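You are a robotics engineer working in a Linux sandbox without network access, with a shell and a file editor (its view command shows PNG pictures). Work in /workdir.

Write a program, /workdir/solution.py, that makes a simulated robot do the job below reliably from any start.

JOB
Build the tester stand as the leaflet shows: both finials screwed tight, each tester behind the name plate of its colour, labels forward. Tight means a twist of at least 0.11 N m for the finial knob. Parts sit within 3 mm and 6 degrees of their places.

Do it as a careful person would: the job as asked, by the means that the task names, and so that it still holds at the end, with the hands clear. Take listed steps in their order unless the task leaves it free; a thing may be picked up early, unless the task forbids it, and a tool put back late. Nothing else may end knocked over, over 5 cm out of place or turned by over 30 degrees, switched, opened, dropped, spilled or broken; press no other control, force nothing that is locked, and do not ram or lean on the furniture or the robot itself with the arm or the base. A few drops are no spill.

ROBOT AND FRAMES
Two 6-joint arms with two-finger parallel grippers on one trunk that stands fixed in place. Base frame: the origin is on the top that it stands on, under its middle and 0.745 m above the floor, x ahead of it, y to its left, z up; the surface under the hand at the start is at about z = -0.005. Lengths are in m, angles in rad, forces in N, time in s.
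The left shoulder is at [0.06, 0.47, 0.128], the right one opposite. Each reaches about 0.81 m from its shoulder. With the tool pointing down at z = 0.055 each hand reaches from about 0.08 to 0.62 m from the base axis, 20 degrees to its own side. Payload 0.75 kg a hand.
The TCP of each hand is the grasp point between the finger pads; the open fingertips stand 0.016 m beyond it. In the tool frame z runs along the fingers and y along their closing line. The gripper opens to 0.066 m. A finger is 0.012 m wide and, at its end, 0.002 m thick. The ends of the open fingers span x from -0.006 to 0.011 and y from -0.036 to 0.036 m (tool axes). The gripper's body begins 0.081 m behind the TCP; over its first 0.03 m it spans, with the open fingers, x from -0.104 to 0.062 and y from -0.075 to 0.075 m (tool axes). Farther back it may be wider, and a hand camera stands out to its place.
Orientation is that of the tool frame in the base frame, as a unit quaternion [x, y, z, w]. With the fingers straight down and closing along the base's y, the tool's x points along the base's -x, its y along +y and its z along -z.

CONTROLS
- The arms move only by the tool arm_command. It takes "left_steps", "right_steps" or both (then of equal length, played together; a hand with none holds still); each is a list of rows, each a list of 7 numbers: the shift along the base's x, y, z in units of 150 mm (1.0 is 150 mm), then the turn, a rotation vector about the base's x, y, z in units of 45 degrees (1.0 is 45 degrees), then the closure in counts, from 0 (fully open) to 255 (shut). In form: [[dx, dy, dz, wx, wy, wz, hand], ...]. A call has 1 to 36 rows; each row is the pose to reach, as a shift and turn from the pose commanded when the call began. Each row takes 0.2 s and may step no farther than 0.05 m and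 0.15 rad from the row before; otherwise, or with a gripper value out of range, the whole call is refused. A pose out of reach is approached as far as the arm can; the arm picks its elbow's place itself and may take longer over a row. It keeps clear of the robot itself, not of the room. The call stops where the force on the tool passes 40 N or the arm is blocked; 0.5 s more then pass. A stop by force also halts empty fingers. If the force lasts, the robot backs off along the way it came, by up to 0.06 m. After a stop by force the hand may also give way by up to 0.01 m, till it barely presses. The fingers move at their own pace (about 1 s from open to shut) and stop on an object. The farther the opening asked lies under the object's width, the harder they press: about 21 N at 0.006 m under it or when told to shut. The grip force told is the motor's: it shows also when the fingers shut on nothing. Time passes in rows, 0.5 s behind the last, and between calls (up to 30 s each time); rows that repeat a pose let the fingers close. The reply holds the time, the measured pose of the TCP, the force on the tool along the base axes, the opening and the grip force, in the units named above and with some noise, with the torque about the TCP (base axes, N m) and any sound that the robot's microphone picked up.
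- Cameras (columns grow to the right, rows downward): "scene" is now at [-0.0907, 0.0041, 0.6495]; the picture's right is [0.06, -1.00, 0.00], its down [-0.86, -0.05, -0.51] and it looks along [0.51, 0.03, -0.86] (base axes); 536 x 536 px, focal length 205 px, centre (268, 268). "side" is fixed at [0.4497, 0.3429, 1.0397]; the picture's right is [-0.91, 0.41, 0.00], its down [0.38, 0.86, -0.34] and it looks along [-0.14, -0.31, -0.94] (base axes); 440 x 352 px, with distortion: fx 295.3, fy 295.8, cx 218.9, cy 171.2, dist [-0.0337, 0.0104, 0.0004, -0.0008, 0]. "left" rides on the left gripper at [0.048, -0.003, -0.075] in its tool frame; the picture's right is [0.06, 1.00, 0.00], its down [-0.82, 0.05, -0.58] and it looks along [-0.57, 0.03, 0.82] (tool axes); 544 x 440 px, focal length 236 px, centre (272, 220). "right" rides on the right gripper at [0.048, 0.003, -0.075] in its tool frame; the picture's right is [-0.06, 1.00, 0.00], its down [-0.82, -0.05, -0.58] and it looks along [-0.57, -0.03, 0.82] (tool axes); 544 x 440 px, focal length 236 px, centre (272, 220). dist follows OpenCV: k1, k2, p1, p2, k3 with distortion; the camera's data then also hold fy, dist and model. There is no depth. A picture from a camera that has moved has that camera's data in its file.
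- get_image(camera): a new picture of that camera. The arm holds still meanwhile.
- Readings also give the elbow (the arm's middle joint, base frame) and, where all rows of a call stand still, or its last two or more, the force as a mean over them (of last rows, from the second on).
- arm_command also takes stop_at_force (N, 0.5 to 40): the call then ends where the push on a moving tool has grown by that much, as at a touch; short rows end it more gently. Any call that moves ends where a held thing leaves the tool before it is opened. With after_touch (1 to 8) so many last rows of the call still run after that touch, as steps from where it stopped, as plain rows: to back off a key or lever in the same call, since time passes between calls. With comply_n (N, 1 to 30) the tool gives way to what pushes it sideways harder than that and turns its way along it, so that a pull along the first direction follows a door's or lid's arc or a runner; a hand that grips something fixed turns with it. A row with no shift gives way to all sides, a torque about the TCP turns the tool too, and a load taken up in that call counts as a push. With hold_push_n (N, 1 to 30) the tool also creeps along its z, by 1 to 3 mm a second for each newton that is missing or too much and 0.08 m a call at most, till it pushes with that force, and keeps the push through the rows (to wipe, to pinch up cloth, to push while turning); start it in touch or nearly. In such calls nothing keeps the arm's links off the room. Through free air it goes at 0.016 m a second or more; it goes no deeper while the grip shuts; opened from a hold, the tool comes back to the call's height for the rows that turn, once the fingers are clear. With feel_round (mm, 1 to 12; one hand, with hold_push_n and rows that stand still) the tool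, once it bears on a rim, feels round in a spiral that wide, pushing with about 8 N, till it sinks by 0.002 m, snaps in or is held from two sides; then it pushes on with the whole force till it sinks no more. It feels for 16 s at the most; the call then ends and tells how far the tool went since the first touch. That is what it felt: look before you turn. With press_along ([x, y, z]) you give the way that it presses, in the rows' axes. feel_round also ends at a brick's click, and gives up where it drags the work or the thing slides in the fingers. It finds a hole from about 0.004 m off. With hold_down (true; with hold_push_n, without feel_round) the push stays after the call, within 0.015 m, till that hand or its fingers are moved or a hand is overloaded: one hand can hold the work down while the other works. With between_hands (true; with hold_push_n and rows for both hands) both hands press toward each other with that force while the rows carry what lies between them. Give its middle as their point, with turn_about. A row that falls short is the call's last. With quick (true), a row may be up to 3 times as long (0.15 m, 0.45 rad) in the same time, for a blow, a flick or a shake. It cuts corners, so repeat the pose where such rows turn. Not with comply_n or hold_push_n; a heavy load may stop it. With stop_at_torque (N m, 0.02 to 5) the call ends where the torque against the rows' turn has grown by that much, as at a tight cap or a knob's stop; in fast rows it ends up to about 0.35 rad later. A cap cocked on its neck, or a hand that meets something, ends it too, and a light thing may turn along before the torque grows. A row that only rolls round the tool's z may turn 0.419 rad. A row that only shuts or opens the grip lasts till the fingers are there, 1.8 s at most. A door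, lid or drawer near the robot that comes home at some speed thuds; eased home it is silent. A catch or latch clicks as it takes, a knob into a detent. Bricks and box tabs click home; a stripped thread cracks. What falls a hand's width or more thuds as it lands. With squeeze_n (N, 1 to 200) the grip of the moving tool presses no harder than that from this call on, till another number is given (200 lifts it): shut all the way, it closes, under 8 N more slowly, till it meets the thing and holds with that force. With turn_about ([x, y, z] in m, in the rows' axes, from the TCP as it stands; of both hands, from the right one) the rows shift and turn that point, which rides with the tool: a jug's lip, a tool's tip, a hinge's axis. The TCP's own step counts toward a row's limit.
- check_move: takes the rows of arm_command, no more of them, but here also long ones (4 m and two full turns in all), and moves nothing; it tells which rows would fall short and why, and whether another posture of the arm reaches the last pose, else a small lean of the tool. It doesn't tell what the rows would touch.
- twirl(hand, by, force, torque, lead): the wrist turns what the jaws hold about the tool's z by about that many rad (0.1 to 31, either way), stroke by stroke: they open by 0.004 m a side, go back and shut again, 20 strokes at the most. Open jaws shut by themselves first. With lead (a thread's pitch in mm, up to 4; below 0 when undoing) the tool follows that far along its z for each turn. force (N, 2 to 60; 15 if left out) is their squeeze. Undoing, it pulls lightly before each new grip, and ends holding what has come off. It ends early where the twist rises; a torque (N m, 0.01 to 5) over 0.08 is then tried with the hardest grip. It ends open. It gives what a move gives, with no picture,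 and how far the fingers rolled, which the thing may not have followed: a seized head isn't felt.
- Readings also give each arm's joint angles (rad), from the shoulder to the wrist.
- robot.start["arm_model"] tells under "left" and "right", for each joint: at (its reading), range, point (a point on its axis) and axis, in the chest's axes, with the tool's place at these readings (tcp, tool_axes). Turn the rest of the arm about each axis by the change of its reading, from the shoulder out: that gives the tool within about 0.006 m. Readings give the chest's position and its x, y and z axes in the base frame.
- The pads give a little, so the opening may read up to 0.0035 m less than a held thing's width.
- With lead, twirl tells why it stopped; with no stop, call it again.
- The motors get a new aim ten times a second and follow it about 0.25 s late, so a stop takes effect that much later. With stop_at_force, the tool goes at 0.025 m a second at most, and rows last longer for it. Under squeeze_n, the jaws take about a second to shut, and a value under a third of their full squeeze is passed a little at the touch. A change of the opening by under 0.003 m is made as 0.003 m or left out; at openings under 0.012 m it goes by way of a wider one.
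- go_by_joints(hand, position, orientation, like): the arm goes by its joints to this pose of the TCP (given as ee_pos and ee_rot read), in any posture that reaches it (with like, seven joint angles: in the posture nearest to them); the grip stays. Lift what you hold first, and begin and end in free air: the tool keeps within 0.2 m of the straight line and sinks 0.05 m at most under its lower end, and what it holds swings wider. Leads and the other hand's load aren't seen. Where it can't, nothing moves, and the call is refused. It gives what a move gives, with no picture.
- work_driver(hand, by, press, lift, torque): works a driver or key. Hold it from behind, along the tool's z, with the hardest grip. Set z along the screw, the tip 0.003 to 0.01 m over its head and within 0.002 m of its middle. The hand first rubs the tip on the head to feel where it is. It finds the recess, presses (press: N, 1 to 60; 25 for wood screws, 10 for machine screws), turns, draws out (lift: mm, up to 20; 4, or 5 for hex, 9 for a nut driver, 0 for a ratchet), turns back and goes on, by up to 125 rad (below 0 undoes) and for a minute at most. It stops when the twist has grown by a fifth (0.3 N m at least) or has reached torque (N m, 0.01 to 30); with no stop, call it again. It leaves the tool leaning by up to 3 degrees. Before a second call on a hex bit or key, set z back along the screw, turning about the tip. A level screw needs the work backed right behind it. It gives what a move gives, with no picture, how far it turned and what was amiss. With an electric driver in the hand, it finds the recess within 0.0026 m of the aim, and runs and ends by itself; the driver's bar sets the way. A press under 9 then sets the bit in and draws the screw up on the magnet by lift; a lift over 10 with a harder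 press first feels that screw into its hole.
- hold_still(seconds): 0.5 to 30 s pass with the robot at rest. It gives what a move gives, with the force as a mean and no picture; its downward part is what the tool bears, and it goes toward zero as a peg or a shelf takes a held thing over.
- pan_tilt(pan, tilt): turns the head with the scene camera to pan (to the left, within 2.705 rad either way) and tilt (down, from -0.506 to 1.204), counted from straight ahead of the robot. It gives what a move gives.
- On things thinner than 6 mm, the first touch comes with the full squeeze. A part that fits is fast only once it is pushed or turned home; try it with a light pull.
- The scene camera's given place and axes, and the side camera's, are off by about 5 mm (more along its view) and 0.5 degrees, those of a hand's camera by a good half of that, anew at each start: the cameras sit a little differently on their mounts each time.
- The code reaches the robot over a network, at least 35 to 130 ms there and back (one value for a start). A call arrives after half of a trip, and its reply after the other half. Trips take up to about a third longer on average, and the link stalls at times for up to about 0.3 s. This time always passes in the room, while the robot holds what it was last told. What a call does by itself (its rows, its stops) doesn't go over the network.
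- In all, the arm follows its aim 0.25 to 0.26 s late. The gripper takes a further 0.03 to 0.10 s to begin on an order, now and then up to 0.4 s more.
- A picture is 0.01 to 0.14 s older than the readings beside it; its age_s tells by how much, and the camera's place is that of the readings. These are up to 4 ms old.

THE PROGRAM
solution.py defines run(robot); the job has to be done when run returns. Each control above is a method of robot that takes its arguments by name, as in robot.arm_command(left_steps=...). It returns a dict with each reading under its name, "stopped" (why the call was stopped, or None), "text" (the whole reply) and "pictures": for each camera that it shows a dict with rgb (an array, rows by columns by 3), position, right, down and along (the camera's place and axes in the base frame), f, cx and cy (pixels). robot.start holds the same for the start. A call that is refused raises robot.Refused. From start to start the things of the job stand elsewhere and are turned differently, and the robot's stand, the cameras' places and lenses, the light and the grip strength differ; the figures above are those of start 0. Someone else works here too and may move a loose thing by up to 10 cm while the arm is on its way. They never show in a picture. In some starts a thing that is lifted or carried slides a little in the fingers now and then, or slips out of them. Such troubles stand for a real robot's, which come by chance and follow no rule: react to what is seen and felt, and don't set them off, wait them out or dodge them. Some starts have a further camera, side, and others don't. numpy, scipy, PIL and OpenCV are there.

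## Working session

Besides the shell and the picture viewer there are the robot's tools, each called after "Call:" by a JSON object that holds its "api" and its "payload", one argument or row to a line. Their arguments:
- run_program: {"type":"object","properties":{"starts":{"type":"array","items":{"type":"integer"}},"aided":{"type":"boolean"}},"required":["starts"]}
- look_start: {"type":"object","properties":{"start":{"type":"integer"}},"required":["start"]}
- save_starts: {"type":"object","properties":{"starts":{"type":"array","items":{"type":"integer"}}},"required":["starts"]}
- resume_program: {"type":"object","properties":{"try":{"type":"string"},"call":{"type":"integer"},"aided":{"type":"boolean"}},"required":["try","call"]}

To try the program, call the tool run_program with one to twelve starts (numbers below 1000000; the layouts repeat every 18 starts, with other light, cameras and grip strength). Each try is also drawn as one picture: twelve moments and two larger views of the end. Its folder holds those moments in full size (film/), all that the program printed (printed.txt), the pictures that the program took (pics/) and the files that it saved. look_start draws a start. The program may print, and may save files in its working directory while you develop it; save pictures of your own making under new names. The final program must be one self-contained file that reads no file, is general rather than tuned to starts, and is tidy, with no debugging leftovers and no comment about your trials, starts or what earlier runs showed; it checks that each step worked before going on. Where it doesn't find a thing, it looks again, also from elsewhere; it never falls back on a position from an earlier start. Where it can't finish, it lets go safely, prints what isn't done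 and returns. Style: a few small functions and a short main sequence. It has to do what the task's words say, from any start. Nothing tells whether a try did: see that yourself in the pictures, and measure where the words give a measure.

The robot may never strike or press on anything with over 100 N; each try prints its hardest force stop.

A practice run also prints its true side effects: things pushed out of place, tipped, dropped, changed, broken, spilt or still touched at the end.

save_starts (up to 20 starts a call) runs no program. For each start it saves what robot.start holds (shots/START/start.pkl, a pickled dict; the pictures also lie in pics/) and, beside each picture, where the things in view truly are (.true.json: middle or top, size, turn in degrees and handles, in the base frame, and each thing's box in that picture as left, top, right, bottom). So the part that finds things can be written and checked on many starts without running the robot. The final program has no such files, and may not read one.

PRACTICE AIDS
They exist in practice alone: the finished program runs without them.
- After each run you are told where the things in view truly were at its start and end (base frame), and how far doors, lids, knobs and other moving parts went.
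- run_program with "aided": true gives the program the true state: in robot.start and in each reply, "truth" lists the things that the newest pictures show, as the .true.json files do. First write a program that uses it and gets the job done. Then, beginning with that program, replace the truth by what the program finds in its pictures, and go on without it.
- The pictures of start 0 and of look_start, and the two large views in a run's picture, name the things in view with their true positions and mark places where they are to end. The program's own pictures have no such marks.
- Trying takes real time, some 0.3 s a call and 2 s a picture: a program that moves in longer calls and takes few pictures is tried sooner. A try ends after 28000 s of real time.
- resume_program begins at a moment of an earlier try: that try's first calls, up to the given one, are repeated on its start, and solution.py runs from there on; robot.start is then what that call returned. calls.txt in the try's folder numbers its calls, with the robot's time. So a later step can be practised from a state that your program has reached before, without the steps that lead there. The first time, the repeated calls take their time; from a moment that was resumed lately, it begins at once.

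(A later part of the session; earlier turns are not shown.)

```bash
cd /workdir && cat src/e_arm.py src/f_cell.py
```

```text
# ---------------------------------------------------------------- an arm

OPEN = 66.
TRAVEL_GAP = 25.
FRICTION_LEAD = np.array([5, 11, 7, 1, 1.5, 4]) * 1e-3  # how far each joint trails its aim, rad
USUAL_SAG = np.array([0, -9, -7, 0, -6, 0]) * 1e-3  # how far the aims lie off to bear the arm's weight
UP = np.array([0., 0., 1.])
CLEAR_SIGHT = np.array([-0.33, 0, 0.94])  # the camera's ray that passes the fingertips, tool axes


def camera_pose(picture):
    axes = Rotation.from_matrix(np.c_[picture["right"], picture["down"], picture["along"]])
    return twist(np.r_[np.multiply(picture["position"], 1000), axes.as_rotvec()])


def hand_solids(tool, width):
    return [(FINGER, tool @ np.diag([1, side, 1, 1]) @ shift(y=width / 2)) for side in (1, -1)] + [(PALM, tool)]


class Arm:
    """Moves an arm by its true poses, making up for the give and friction of its joints."""

    def __init__(self, cell, side, sign):
        self.cell, self.side, self.sign = cell, side, sign
        self.links = Linkage((60, 470 * sign, 128))
        self.home = self.links.read_joints(shift(290, 420 * sign, 300) @ pointing(0, 5))
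        self.mount = inv(self.reading) @ camera_pose(cell.readings["pictures"][side])
        self.aim, self.sag, self.lead = self.q + USUAL_SAG, USUAL_SAG, np.zeros(6)
        self.opening, self.load, self.grip, self.first_grip = OPEN, None, None, None
        self.white = np.full(3, 180, np.float32)

    @property
    def reading(self):
        place, quaternion = (self.cell.readings[self.side + name] for name in ("_ee_pos", "_ee_rot"))
        return twist(np.r_[np.multiply(place, 1000), Rotation.from_quat(quaternion).as_rotvec()])

    @property
    def q(self):
        return self.links.read_joints(self.reading)

    @property
    def pose(self):
        return self.links.true_pose(self.q)

    @property
    def width(self):
        return 1000 * self.cell.readings[self.side + "_gripper_width"]

    @property
    def other(self):
        return self.cell.arms[self.sign > 0]

    def camera(self, q):
        return self.links.true_pose(q) @ self.mount @ twist(self.links.errors[-6:])

    def bearing(self, point):
        x, y, _ = point - self.links.shoulder
        return np.arctan2(y, x) / DEG

    def solids(self, q, width=None):
        """The fingers, the palm, the links and what the hand holds."""
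        tool = self.links.true_pose(q)
        held = [(self.load.shape, tool @ self.grip)] if self.load else []
        upper, _, lower, *_ = self.links.chain(q + self.links.errors[:6])
        return hand_solids(tool, width or self.width) + [(LOWER_LINK, lower), (UPPER_LINK, upper)] + held

    def between(self, a, b, step):
        """Joint angles from a to b, at most `step` apart for the tool."""
        move = difference(self.links.read_pose(b), self.links.read_pose(a))
        count = int(np.ceil(max(norm(move[:3]) / step, norm(move[3:]) / 0.14, abs(b - a).max() / 0.2)))
        stops = np.linspace(a, b, count + 1)
        return [b] if count < 2 else [q for pair in zip(stops, stops[1:]) for q in self.between(*pair, step)]

    def follow(self, path, step=40, rest=2):
        """Goes through a list of joint angles, then stands still for `rest` rows."""
        aims, last = [self.aim], self.q
        for q in path:
            moving = abs(q - last) > 2e-3
            self.lead, last = np.where(moving, FRICTION_LEAD * np.sign(q - last), self.lead), np.where(moving, q, last)
            aims += self.between(aims[-1], q + self.lead + self.sag, step)
        self.command(aims[1:] + aims[-1:] * rest)

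    def command(self, aims, **options):
        """Sends joint angles as rows. Tells whether a rising torque ended them; any other stop is a trouble."""
        for chunk in np.array_split(aims, 1 + (len(aims) - 1) // 36):
            start = self.links.read_pose(self.aim)
            moves = [difference(self.links.read_pose(q), start) / np.repeat([150, 45 * DEG], 3) for q in chunk]
            rows = [move.tolist() + [round(255 * (1 - self.opening / OPEN))] for move in moves]
            reply = self.cell.call("arm_command", **{self.side + "_steps": rows}, **options)
            self.aim, stop = chunk[-1], reply["stopped"] or "out of reach" * ("out of reach" in reply["text"])
            if stop:
                self.aim, self.sag, self.lead = self.q + USUAL_SAG, USUAL_SAG, np.zeros(6)
                if "torque" in stop:
                    return True
                raise Trouble(f"the {self.side} arm did not get there ({stop})")
        return False

    def set_fingers(self, opening):
        self.opening = opening
        self.command([self.aim] * 6)

    def still_holds(self):
        self.set_fingers(0)
        return self.width > 0.7

    def roll(self, to, **options):
        """Turns the last joint alone."""
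        angles = np.linspace(self.aim[5], to, 2 + int(abs(to - self.aim[5]) / 0.14))[1:]
        return self.command([np.r_[self.aim[:5], angle] for angle in angles], **options)

    def trim(self):
        """Measures the sag; the arm has to be in free air."""
        self.sag = self.aim - self.lead - self.q

    def slide(self, pose, step=15, rest=2):
        """Moves the tool in a straight line."""
        start = self.pose
        move = difference(pose, start)
        shares = np.linspace(0, 1, 2 + int(norm(move[:3]) / step))[1:]
        self.follow([self.links.joints_for(moved(start, move * share)) for share in shares], rest=rest)

    def approach(self, pose, point=(0, 0, 0), way=UP, within=0.6):
        """Comes down along `way` in ever shorter steps, till a point of the tool is where the pose puts it.

        The large joints stick when they reverse, so small misses are made up by leaning the tool.
        """
        pivot, wrist = pose @ shift(*point), [0, 0, -HAND_LENGTH]
        for wanted in (30, 17, 9, 4, 1.5, 0.5, 0, 0, 0):
            self.trim()
            miss = difference(self.pose @ shift(*point), pivot)
            left = miss[2] / way[2]
            if left < 1.3 and norm(miss[:2]) < within and abs(miss[5]) < 0.7 * within * DEG:
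                return
            if wanted < 2 or left > wanted + 3:
                x, y, _ = apply(self.pose, wrist) - apply(pose, wrist) - way * max(left, 0)
                lean = np.array([0, 0, 0, -y, x, 0]) / (apply(pose, wrist)[2] - pivot[2, 3])
                leaning = moved(pivot, lean * (norm(lean) < 0.8 * DEG)) @ inv(shift(*point))
                self.slide(shift(*way * np.clip(left, 0, wanted) + UP * np.clip(left, -1.5, 0)) @ leaning, step=5)

    def route(self, goal):
        """A way to these joint angles that keeps clear of everything, grown from both of its ends."""
        start, others = self.q, self.cell.obstacles(self)
        ends = [(q, self.cell.gap(self.solids(q), others, TRAVEL_GAP) - 2) for q in (start, goal)]

        def is_clear(a, b):
            for q in RNG.permutation(self.between(a, b, 20)):
                needed = min(TRAVEL_GAP - attempt / 30, *[gap + 60 * norm((q - end)[:3]) for end, gap in ends])
                if self.cell.gap(self.solids(q), others, needed) < needed:
                    return False
            return True

        outward, inward = trees = [[start]], [[goal]]
        pairs = [(outward[0], inward[0])]
        for attempt in range(450):
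            for one, other in pairs:
                if is_clear(one[-1], other[-1]):
                    return one[1:] + other[::-1]
            tree, far, wild = trees[attempt % 2], trees[1 - attempt % 2], attempt >= 10
            path, pairs = tree[RNG.integers(len(tree)) if wild else -1], []
            q = path[-1] + (far[0][0] - path[-1]) * RNG.random(6) * (wild and RNG.random() < 0.3)
            hop = 45 * UP + wild * RNG.normal(size=3) * 50
            q = self.links.read_joints(shift(*hop) @ self.links.read_pose(q))
            if self.links.allows(q, 0.11) and is_clear(path[-1], q):
                tree.append(path + [q])
                nearest = min(far, key=lambda other: norm((other[-1] - q) * [3, 3, 3, 1, 1, 0.3]))
                pairs = [(outward[-1], inward[-1]), (nearest, tree[-1]) if attempt % 2 else (tree[-1], nearest)]
        raise Trouble(f"no free way for the {self.side} arm")

    def travel(self, goal):
        stops = [self.q] + self.route(goal)
        path = stops[:1] + [q for pair in zip(stops, stops[1:]) for q in self.between(*pair, 35)]
        self.follow(path[1:-1] + [goal + (path[-2] - goal) * share for share in (0.4, 0.1, 0)], step=48)
        self.trim()
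        # An unusual sag means that the robot's aim is not quite where it is thought to be.
        self.sag = USUAL_SAG + np.clip(0.75 * (self.sag - USUAL_SAG), -0.015, 0.015)
        self.aim = self.q + self.lead + self.sag

    def park(self):
        if abs(self.q - self.home).max() > 0.1:
            self.travel(self.home)

    def photograph(self):
        picture = self.cell.robot.get_image(camera=self.side)["pictures"][self.side]
        q = self.links.read_joints(camera_pose(picture) @ inv(self.mount))
        fingers = hand_solids(self.links.true_pose(q), self.width)[:2]
        view = View(picture, self.camera(q), fingers + self.other.solids(self.other.q)[:5])
        view.arm, view.q = self, q
        return view

    def look_at(self, points, distance, swing=0., tilt=0., roll=0., avoid=()):
        """A picture of some points, from a free stand near the one given that shows most of them."""
        others, points = self.cell.obstacles(self), np.atleast_2d(points)
        target, self.opening = points.mean(0), OPEN
        for attempt in range(800):
            far, side, lean, spin = [distance, swing, tilt, roll] + RNG.normal(size=4) * [4, 4, 2, 4] * attempt ** 0.5
            tool = pointing(self.bearing(target) + side, lean, spin)
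            q = self.links.joints_for(shift(*target - apply(tool, self.mount[:3, 3] + far * CLEAR_SIGHT)) @ tool, 0)
            if self.links.allows(q, 0.1) and lean < 55:
                eye, body = self.camera(q)[:3, 3], self.solids(q, OPEN)
                sights = points + 35 * unit(eye - points)
                hidden = np.any([shape.hides(apply(inv(pose), eye), apply(inv(pose), sights), 3)
                                 for shape, pose in others if shape is not UNEXPLORED], axis=0)
                if (hidden.mean() <= attempt / 400 and self.cell.gap(body, others, TRAVEL_GAP) >= TRAVEL_GAP
                        and clearance(body, avoid, 45) >= 45):
                    self.travel(q)
                    return self.photograph()
        raise Trouble(f"the {self.side} camera cannot get a view")


# ---------------------------------------------------------------- the workplace

# A pose for a thing, so deep in its holder.
Spot = namedtuple("Spot", "pose depth holder")


class Thing:
    """A part: where it is, and its seat, which lies `depth` deep under a point of its base."""

    def __init__(self, name, shape, hue=None, base=None, at=(0, 0, 0), depth=0):
        self.name, self.shape, self.hue = name, shape, hue
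        self.base, self.at, self.depth = base, at, depth
        self.pose, self.sunk, self.holder, self.is_tight = None, 0, None, False
        self.last_pose, self.failed_grips = None, []

    @property
    def spot(self):
        return Spot(self.pose, self.sunk, self.holder)

    @property
    def seat(self):
        return Spot(self.base.pose @ shift(*self.at) @ shift(z=-self.depth), self.depth, self.base)

    @property
    def is_done(self):
        if self.holder is not self.base or not self.sunk:
            return False
        off = inv(self.seat.pose) @ self.pose
        return norm(off[:2, 3]) < 8 and {TESTER: abs(heading(off)) < 3.5, FINIAL: self.is_tight}.get(self.shape, True)


class Cell:
    """The robot and what it knows of the things before it."""

    def __init__(self, robot):
        self.robot, self.readings = robot, robot.start
        self.arms = [Arm(self, "left", 1), Arm(self, "right", -1)]
        plinth = self.plinth = Thing("plinth", PLINTH)
        riser = self.riser = Thing("riser", RISER, WALNUT, plinth, (0, 25, 32), POCKET_DEPTH)
        self.posts = [Thing(f"{side} post", POST, BRASS, plinth, (x, 70, 32), SOCKET_DEPTH)
                      for side, x in (("left", -112), ("right", 112))]
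        self.header = Thing("header card", HEADER, BLACK, plinth, (0, 70, 221 - SOCKET_DEPTH), GROOVE_DEPTH)
        self.finials = [Thing(f"finial of the {post.name}", FINIAL, GOLD, post, (0, 0, 197), STUD_LENGTH)
                        for post in self.posts]
        back, front = {"blue": -64, "purple": 64}, {"amber": -75, "pink": 0, "green": 75}
        self.plates = [Thing(f"{colour} plate", PLATE, HUES[colour], base, (x, y, z), SLOT_DEPTH)
                       for row, base, y, z in ((back, riser, -19.5, 36), (front, plinth, -72, 32))
                       for colour, x in reversed(row.items())]
        self.testers = [Thing(f"{colour} tester", TESTER, HUES[colour], base, (x, y, z), WELL_DEPTH)
                        for row, base, y, z in ((back, riser, 8, 36), (front, plinth, -37, 32))
                        for colour, x in row.items()]
        self.cup = Thing("blotter cup", CUP, BLACK, riser, (0, 8, 36), WELL_DEPTH)
        self.things = [plinth, riser, *self.posts, self.header, *self.finials, *self.plates,
                       self.testers[0], self.cup, *self.testers[1:]]
        self.parts = self.things[1:]
        self.body = [(POLE, shift())] + [(ARM_BASE, shift(*arm.links.shoulder[:2])) for arm in self.arms]
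        self.scenery, self.table = list(self.body), 0.

    def call(self, control, **arguments):
        try:
            self.readings = getattr(self.robot, control)(**arguments)
        except self.robot.Refused as refusal:
            raise Trouble(f"the robot refused a move ({refusal})")
        return self.readings

    def solids(self, *but):
        held = [arm.load for arm in self.arms]
        return self.scenery + [(t.shape, t.pose) for t in self.things if t.pose is not None and t not in (*but, *held)]

    def loads(self):
        return [(arm.load.shape, arm.pose @ arm.grip) for arm in self.arms if arm.load not in (None, self.plinth)]

    def lost(self):
        return [(t.shape, t.last_pose) for t in self.parts if t.pose is None and t.last_pose is not None]

    def obstacles(self, arm):
        """What an arm has to avoid; a lost thing may well be near where it was."""
        return self.solids() + self.lost() + arm.other.solids(arm.other.q)

    def gap(self, solids, others, enough):
        lowest = min((shape.points @ pose[2, :3]).min() + pose[2, 3] for shape, pose in solids)
        return clearance(solids, others, min(enough, lowest - self.table))

    def move(self, thing, pose):
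        """Notes a thing's new pose; what it holds goes with it."""
        for other in self.things:
            if other.holder is thing:
                self.move(other, pose @ inv(thing.pose) @ other.pose)
        thing.pose = pose

    def lose(self, thing, pose):
        """Notes that a thing, last known at this pose, has to be looked for."""
        for other in self.things:
            if other.holder is thing:
                self.lose(other, other.pose)
        thing.pose, thing.sunk, thing.holder, thing.last_pose = None, 0, None, pose

    def overview(self, pan=0.):
        self.call("pan_tilt", pan=pan, tilt=1.0)
        picture = self.robot.get_image(camera="scene")["pictures"]["scene"]
        return View(picture, camera_pose(picture), [solid for arm in self.arms for solid in arm.solids(arm.q)])
```

```bash
cd /workdir && cat src/g_finding.py src/h_survey.py
```

```text
# ---------------------------------------------------------------- finding things

TRAY_SLOTS = {POST: ("right", [(-75, 100), (75, 100)]), HEADER: ("left", [(0, 106)]),
              PLATE: ("left", [(-72, -41), (0, -41), (72, -41), (-40, -106), (40, -106)])}
LEAST_SCORE, SURE_SCORE = 0.33, 0.5


def best_fit(shape, guesses, views, slack, screens=()):
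    return max((Fit(shape, guess, views, slack, screens) for guess in guesses), key=lambda fit: fit.quality)


def find_large(shape, view, around, reach, angles, height_slack=0.):
    """The best fit of an upright shape within reach of a point."""
    poses, shifts = [shift(*around) @ turn(z=angle) for angle in angles], grid(reach, 6)
    scores = sweep(shape, poses, shifts, [view], 0.7, 200)
    guesses = [shift(*shifts[scores[i].argmax()]) @ poses[i] for i in np.argsort(-scores.max(1))[:6]]
    return best_fit(shape, guesses, [view], spread([4, 4, height_slack], [0, 0, 2]))


def surface_height(cell, points, *but):
    """Height of the table, mat, plinth or riser that would bear a thing at each point."""
    height = np.full(len(points), cell.table)
    for shape, pose in cell.solids(*but):
        if shape in (PLINTH, RISER, *MATS.values()):
            over = shape.distance(apply(inv(pose), points) * [1, 1, 0] + shape.middle) < 6
            height[over] = np.maximum(height[over], pose[2, 3] + 2 * shape.middle[2])
    return height


def resting(shape, attitude):
    """The pose in which a shape rests on the origin in this attitude."""
    x, y, _ = apply(attitude, shape.middle)
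    return shift(-x, -y, -apply(attitude, shape.points)[:, 2].min()) @ attitude


def attitudes(shape, step):
    """The ways in which a shape can stand, and those in which it can lie."""
    headings = [turn(z=angle) for angle in range(0, 360, step)]
    standing = {TESTER: [turn()], CUP: [turn()], FINIAL: [turn(), turn(x=180)], RISER: headings,
                POST: headings[:180 // step], PLATE: headings[:180 // step]}
    rolls = (90,) if shape in ROUND else (0, 90) if shape is POST else (0,)
    return standing.get(shape, []), [level @ turn(x=-90) @ turn(z=roll) for level, roll in product(headings, rolls)]


def looseness(shape, pose, is_sunk):
    """The slack of a thing in a slot, or of one that slides and swivels but hardly tilts."""
    if is_sunk:
        return spread([2.5, 2.5, 4], 0) if shape is FINIAL else spread([1.5, 1.5, 0.5], [1, 1, 0.7])
    up = abs(pose[2, :3])
    return spread(2.5 - 1.5 * up, (1 + 3 * up) * [1, 1, shape not in ROUND])


def likely_poses(cell, thing, poses, views):
    """The four shifts of these poses over the table that the views bear out best."""
    step, blur = (3, 0.7) if thing.shape.radius < 30 else (4, 1.5)
    found = []
    for tile in grid((288, 528), 96) + (320, -20, 0):
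        shifts = tile + grid(48, step)
        shifts[:, 2] = surface_height(cell, shifts, thing)
        scores = sweep(thing.shape, poses, shifts, views, blur, 40, cell.solids(thing), [thing.hue])
        found.append(np.c_[scores.max(0), scores.argmax(0), shifts])
    found = np.vstack(found)
    for _ in range(4):
        best = found[found[:, 0].argmax()]
        yield shift(*best[2:]) @ poses[int(best[1])]
        found = found[norm(found[:, 2:4] - best[2:4], axis=1) > 20]


def showing(cell, thing, pose, views):
    """The nearest views that would show the thing at this pose."""
    core = apply(pose, thing.shape.core)
    views = [view for view in views if view.sees(core, cell.solids(thing)).mean() > 0.4]
    far = {view: norm(view.pose[:3, 3] - core[0]) for view in views}
    views.sort(key=far.get)
    return views[:2] + [view for view in views[2:6] if far[view] < 1.35 * far[views[1]]]


def hole_evidence(pose, views):
    """How far the views bear out that a finial's dark hole lies where this pose has it."""
    darkness = []
    for view in views:
        if unit(apply(inv(pose), view.pose[:3, 3]))[2] < -0.45:
            hole, face = sample(view.tone, view.project(apply(pose, [circle(0, 0, 0, r) for r in (1.3, 7)]))).mean(2)
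            darkness.append(np.clip(np.percentile(face, 10) - np.median(hole) - 0.1, -0.15, 0.2))
    return np.mean(darkness or [0 if is_upright(pose) else -0.12])


def name_evidence(pose, views):
    """How far the views bear out that a lying plate's top is lettered and its foot blank."""
    bands = apply(pose, [grid((14, 3), 1.5)[:, [0, 2, 1]] + (0, 0, z) for z in (22, 5)])
    darkness = [np.diff(sample(view.tone, view.project(bands)).mean((1, 2))) for view in views]
    return np.clip(np.mean(darkness or [0]), -0.15, 0.1) * (not is_upright(pose))


def confirm(cell, thing, guesses, views, is_sunk=False, least=LEAST_SCORE):
    """Takes the guess for the thing's pose at which outline and colour fit best. Gives its score, or 0."""
    best, shape, others = 0, thing.shape, cell.solids(thing)
    evidence = {FINIAL: hole_evidence, PLATE: name_evidence}.get(shape, lambda *_: 0)
    for guess in guesses:
        near, pivot = showing(cell, thing, guess, views), guess if is_sunk else guess @ shift(*shape.middle)
        fit = Fit(shape, guess, near, looseness(shape, guess, is_sunk), others, pivot)
        colour = sum(view.likeness(apply(fit.pose, [shape.core]), thing.hue)[0] for view in near) / (len(near) + 0.1)
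        score = (fit.quality + evidence(fit.pose, near)) * min(1, colour / 0.35)
        is_free = all(other.distance(apply(inv(at) @ fit.pose, [shape.middle])) > -3 for other, at in others)
        log("   ", thing.name, "colour %.2f q %.2f score %.2f" % (colour, fit.quality, score * is_free), len(near), fit.pose[:3, 3], fit.pose[2, 2].round(2))  # LOG
        if is_free and score > max(best, least):
            best, thing.pose = score, fit.pose
    return best


def lookalikes(cell, thing):
    """The poses that are easily mistaken for the one that a loose thing is thought to have."""
    x, y, z = apply(thing.pose, thing.shape.middle)
    if thing.shape is FINIAL:
        ways_up = product(set(surface_height(cell, circle(x, y, 0, 12), thing)), sum(attitudes(FINIAL, 20), []))
        return [shift(x, y, floor) @ resting(FINIAL, attitude) for floor, attitude in ways_up]
    reversed_pose = shift(x, y, z) @ turn(z=180) @ shift(-x, -y, -z) @ thing.pose
    return [reversed_pose] if thing.shape is RISER or not is_upright(thing.pose) else []


def recognise(cell, thing, views, margin=0.12):
    """Confirms a thing where it is thought to be, whichever way round it is there. Gives its score, or 0."""
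    others = [] if thing.sunk else lookalikes(cell, thing)
    score = confirm(cell, thing, [thing.pose], views, thing.sunk, LEAST_SCORE * (0.8 if thing.sunk else 1))
    score = confirm(cell, thing, others, views, least=max(LEAST_SCORE, score + margin)) or score
    if thing is cell.riser and thing.is_done:
        thing.pose = thing.seat.pose
    if score and thing.shape is TESTER and is_upright(thing.pose):
        thing.pose = thing.pose @ turn(z=read_label(cell, thing, thing.pose, views))
    return score


def find_loose(cell, thing, views):
    """Looks all over the table for a thing that stands or lies loose."""
    score = 0
    for group in attitudes(thing.shape, 10):
        if group and score < SURE_SCORE:
            guesses = likely_poses(cell, thing, [resting(thing.shape, one) for one in group], views)
            score = confirm(cell, thing, guesses, views, least=max(score, LEAST_SCORE)) or score
    return score


def slots(cell, thing):
    """The slots that the trays have for things of this shape."""
    side, places = TRAY_SLOTS.get(thing.shape, ("left", []))
    return [Spot(dict(cell.scenery)[MATS[side]] @ shift(x, y, 14 - SLOT_DEPTH), SLOT_DEPTH, None) for x, y in places]


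def find(cell, thing, views):
    """Looks for a thing in the slots of its tray, in its seat and loose. Gives its score, or 0."""
    spots = slots(cell, thing) + ([thing.seat] if thing.base.pose is not None else [])
    score = confirm(cell, thing, [spot.pose for spot in spots], views, is_sunk=True)
    if score:
        _, thing.sunk, thing.holder = min(spots, key=lambda spot: norm(spot.pose - thing.pose))
    return (score or find_loose(cell, thing, views)) and max(recognise(cell, thing, views, margin=0), LEAST_SCORE)


def read_label(cell, tester, pose, views):
    """The angle from a tester's front, at this pose, to where the views show its label.

    The label shows against the glass in those colours that the glass holds back. From afar, a
    small angle cannot be told from none.
    """
    angles = np.arange(-180, 180, 1.)
    outward = np.c_[np.sin(angles * DEG), -np.cos(angles * DEG), 0 * angles]
    points = apply(pose, 15 * outward[:, None] + np.outer([20, 57, *range(27, 52, 3)], UP))
    covered = np.cos((angles[:, None] - angles) * DEG) > np.cos(LABEL_SPAN * DEG)
    tint = cv2.cvtColor(np.float32([[[tester.hue, 1, 1]]]), cv2.COLOR_HSV2RGB).ravel()
    score = 0.4 * np.exp(-(angles / 15) ** 2)
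    for view in views:
        eye = apply(inv(pose), view.pose[:3, 3]) - 40 * UP
        facing = (outward * unit(eye * [1, 1, 0] - 15 * outward)).sum(1)
        seen = view.sees(points.reshape(-1, 3), cell.solids(tester)).reshape(len(angles), -1)
        pale = sample(view.tone, view.project(points)) @ ((1 - tint) / sum(1 - tint) - 0.7 * tint / sum(tint))
        edge = np.tanh(5 * np.median(((np.roll(pale, -2, 0) - np.roll(pale, 2, 0)) * seen)[:, 2:], 1))
        face = (np.tanh(5 * (np.median(pale[:, 2:], 1)[:, None] - pale[:, :2])) - 0.25) * seen[:, :2]
        weight = np.maximum(facing - 0.5, 0) * norm(eye[:2]) * 1e4 / norm(eye) ** 3
        score += covered @ (weight * face.mean(1) * (seen.mean(1) > 0.7))
        score += 45 * (np.roll(weight * edge, LABEL_SPAN) - np.roll(weight * edge, -LABEL_SPAN))
    log("label", angles[score.argmax()], score.max().round(1))  # LOG
    angle, distance = angles[score.argmax()], min(norm((view.pose - pose)[:3, 3]) for view in views)
    return angle * (abs(angle) > (distance - 200) / 20)


def refit(cell, thing, views, slack, frame=None):
    """A thing's pose by these views, or None if they show too little of it. A seated riser counts as plinth."""
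    parts = (thing, cell.riser) if thing is cell.plinth and cell.riser.is_done else (thing,)
    shape = PLINTH_AND_RISER if len(parts) > 1 else thing.shape
    fit = Fit(shape, thing.pose, views, slack, cell.solids(*parts) + cell.loads(), frame)
    return fit.pose if fit.quality > 0.42 and fit.count > 40 else None


def track(cell, thing, views, slack):
    """Corrects a thing's pose from views that show enough of it."""
    pose = refit(cell, thing, views, slack)
    if pose is not None:
        cell.move(thing, pose)
    return pose is not None


def align(cell, view):
    """Corrects a view's camera so that it shows the plinth where that is known to be."""
    pose = refit(cell, cell.plinth, [view], spread(2, 0.3), view.pose)
    if pose is not None:
        view.correct(cell.plinth.pose @ inv(pose) @ view.pose)
    return pose is not None


# ---------------------------------------------------------------- the first look round

# Camera stands: distance, swing, tilt and roll, after the point looked at where there is one.
CALIBRATION_STANDS = [(340, 0, 10, 0), (340, 50, 15, 0), (350, -50, 20, 30), (360, 0, 25, -80), (330, 0, 10, 110), (380, 20, 35, 10)]
SURVEY_STANDS = {
    "left": [((300, 260, 0), 350, 30, 0), ((300, 260, 0), 350, -30, 0), ((450, 200, 0), 370, 20, 10),
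             ((300, 360, 0), 300, 25, 15)],
    "right": [((200, -230, 0), 350, 20, -20), ((420, -230, 0), 360, -20, 0), ((480, -380, 0), 370, 0, 5),
              ((330, -330, 0), 350, 60, -5), ((300, -450, 0), 370, -80, 10), ((330, -300, 0), 400, -70, 22)]}
FACING_ROBOT = range(-120, -59, 2)


def find_plinth(cell):
    """Finds the plinth roughly in the head's picture, which it returns."""
    for pan in (0., 0.3, -0.3):
        view = cell.overview(pan)
        fit = find_large(PLINTH, view, (300, 0, -5), (170, 200), range(0, 360, 5), height_slack=6)
        if fit.quality > 0.5:
            cell.move(cell.plinth, fit.pose)
            return view
    raise Trouble("the plinth is not to be seen")


def sight_plinth(cell, view, slack):
    fit = Fit(PLINTH, cell.plinth.pose, [view], slack, frame=view.pose)
    if fit.quality < 0.55 or fit.count < 120:
        return []
    doubt = inv(fit.information + 1e-6 * np.eye(6)) + np.diag(spread(0.3, 0.06) ** 2)
    return [(view, inv(fit.pose) @ view.pose, np.linalg.cholesky(inv(doubt)).T)]


def calibrate(cell, sightings):
    """Solves for the arms' errors and the plinth's pose from (view, camera on plinth, weights)."""
    start = cell.plinth.pose

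    def misfit(unknown):
        for arm, share in zip(cell.arms, unknown[4:].reshape(2, -1)):
            arm.links.errors = share * ERROR_SIZES
        cell.plinth.pose = start @ shift(*unknown[:3] * 30) @ turn(z=unknown[3] * 3)
        return np.concatenate([unknown] + [weights @ untwist(inv(view.arm.camera(view.q)) @ cell.plinth.pose @ seen)
                                           for view, seen, weights in sightings])

    known = np.concatenate([np.zeros(4)] + [arm.links.errors / ERROR_SIZES for arm in cell.arms])
    return misfit(least_squares(misfit, known, method="lm", max_nfev=200).x)[len(known):].reshape(-1, 6)


def look_round(cell):
    """Calibrates both arms on the plinth and returns their views of the whole table."""
    sightings, views = [], []
    for arm in cell.arms:
        for stand in CALIBRATION_STANDS * 2:
            if sum(view.arm is arm for view, *_ in sightings) < len(CALIBRATION_STANDS):
                views.append(arm.look_at(apply(cell.plinth.pose, PLINTH.middle * 2), *stand))
                sightings += sight_plinth(cell, views[-1], spread(8, 3.5))
                calibrate(cell, sightings)
        for target, *stand in SURVEY_STANDS[arm.side]:
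            views.append(arm.look_at(target, *stand))
            sightings += sight_plinth(cell, views[-1], spread(3, 0.7))
        arm.park()
        tops = [sample(view.rgb, view.project(apply(view.pose @ inv(seen), [grid((120, 80), 10) + [0, 0, 32]])))[0]
                for view, seen, _ in sightings if view.arm is arm]
        if len(tops) < 5:
            raise Trouble(f"the {arm.side} camera does not make out the plinth")
        arm.white = np.percentile(np.vstack(tops[:5]), 60, axis=0).astype(np.float32)
    log("calibration", calibrate(cell, sightings).std(1).round(1))  # LOG
    calibrate(cell, sightings)
    for view in views:
        view.correct(view.arm.camera(view.q))
    return views


def survey(cell):
    """Finds the furniture and the parts; a part that is not found keeps no pose."""
    cell.scenery = cell.body + [(UNEXPLORED, shift())]
    for arm in cell.arms:
        arm.follow([arm.q + [0, -0.2, 0.15, 0, -0.05, 0]], step=20)
    for arm in cell.arms:
        arm.park()
    overview = find_plinth(cell)
    first_guess = cell.plinth.pose
    table = find_large(TABLE, overview, (310, 0, first_guess[2, 3]), (120, 160), range(-105, -74)).pose
    cell.scenery.append((WALLS, table))
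    views = look_round(cell)
    correction = cell.plinth.pose @ inv(first_guess)
    overview.correct(correction @ overview.pose)
    cell.scenery, cell.table = cell.body + [(WALLS, correction @ table)], cell.plinth.pose[2, 3]
    for shape, x, y in ((LEAFLET, 530, 0), (MATS["left"], 330, 270), (MATS["right"], 330, -290)):
        rough = find_large(shape, overview, (x, y, cell.table), 150, FACING_ROBOT)
        cell.scenery.append((shape, Fit(shape, rough.pose, views, spread([5, 5, 0], [0, 0, 1]), cell.solids()).pose))
    find_missing(cell, views)
    log('SURVEY', cell)  # LOG
    if any(part.pose is None for part in cell.parts):
        take_stock(cell)


def inspect(cell, thing, views):
    """Adds two close views of the place where a thing is thought to be; unless they show it, it is lost."""
    core, close = apply(thing.pose, thing.shape.core), []
    arm = min(cell.arms, key=lambda arm: abs(norm(core[0] - arm.links.shoulder) - 330))
    with suppress(Trouble):
        for swing in (-35, 35):
            close.append(arm.look_at(core, 200 + thing.shape.radius, swing, 15))
    arm.park()
    views += close
    if not recognise(cell, thing, close, margin=0):
        cell.lose(thing, thing.pose)
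    log("INSPECTED", thing.name, thing.pose is not None)  # LOG


def find_missing(cell, views):
    """Looks for the parts that have no pose, the large ones first, and inspects the doubtful finds."""
    for _ in range(3):
        missing = sorted((part for part in cell.parts if part.pose is None), key=lambda part: -part.shape.radius)
        scores = [find(cell, part, views) for part in missing]
        doubtful = [part for part, score in zip(missing, scores) if score and (score < SURE_SCORE or not is_upright(part.pose))]
        if not doubtful:
            return
        for part in doubtful:
            if part.pose is not None:
                inspect(cell, part, views)


def take_stock(cell):
    """Looks at the whole table afresh, and finds what is lost or no longer where it was."""
    views = []
    for arm in cell.arms:
        arm.other.park()
        stands = [(apply(cell.plinth.pose, (0, 0, 60)), 340, swing, 20) for swing in (-45, 0, 45)] + SURVEY_STANDS[arm.side]
        stands += [((*pose[:2, 3], 20), 290, swing, 10) for (_, pose), swing in product(cell.lost(), (-50, 50))
                   if pose[1, 3] * arm.sign > -80][:4]
        for target, *stand in stands:
            with suppress(Trouble):
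                views.append(arm.look_at(target + RNG.normal(size=3) * 15, *stand))
        arm.park()
    if not track(cell, cell.plinth, views, spread([3, 3, 1.5], [0, 0, 1])):
        find_plinth(cell)
        if not track(cell, cell.plinth, views, spread(8, [0, 0, 2])):
            raise Trouble("the plinth is not to be seen")
    for part in cell.parts:
        if part.pose is not None and showing(cell, part, part.pose, views) and not recognise(cell, part, views):
            inspect(cell, part, views)
    log("STOCK lost", [t.name for t in cell.things if t.pose is None])  # LOG
    find_missing(cell, views)
    log("STOCK missing", [t.name for t in cell.things if t.pose is None])  # LOG
```

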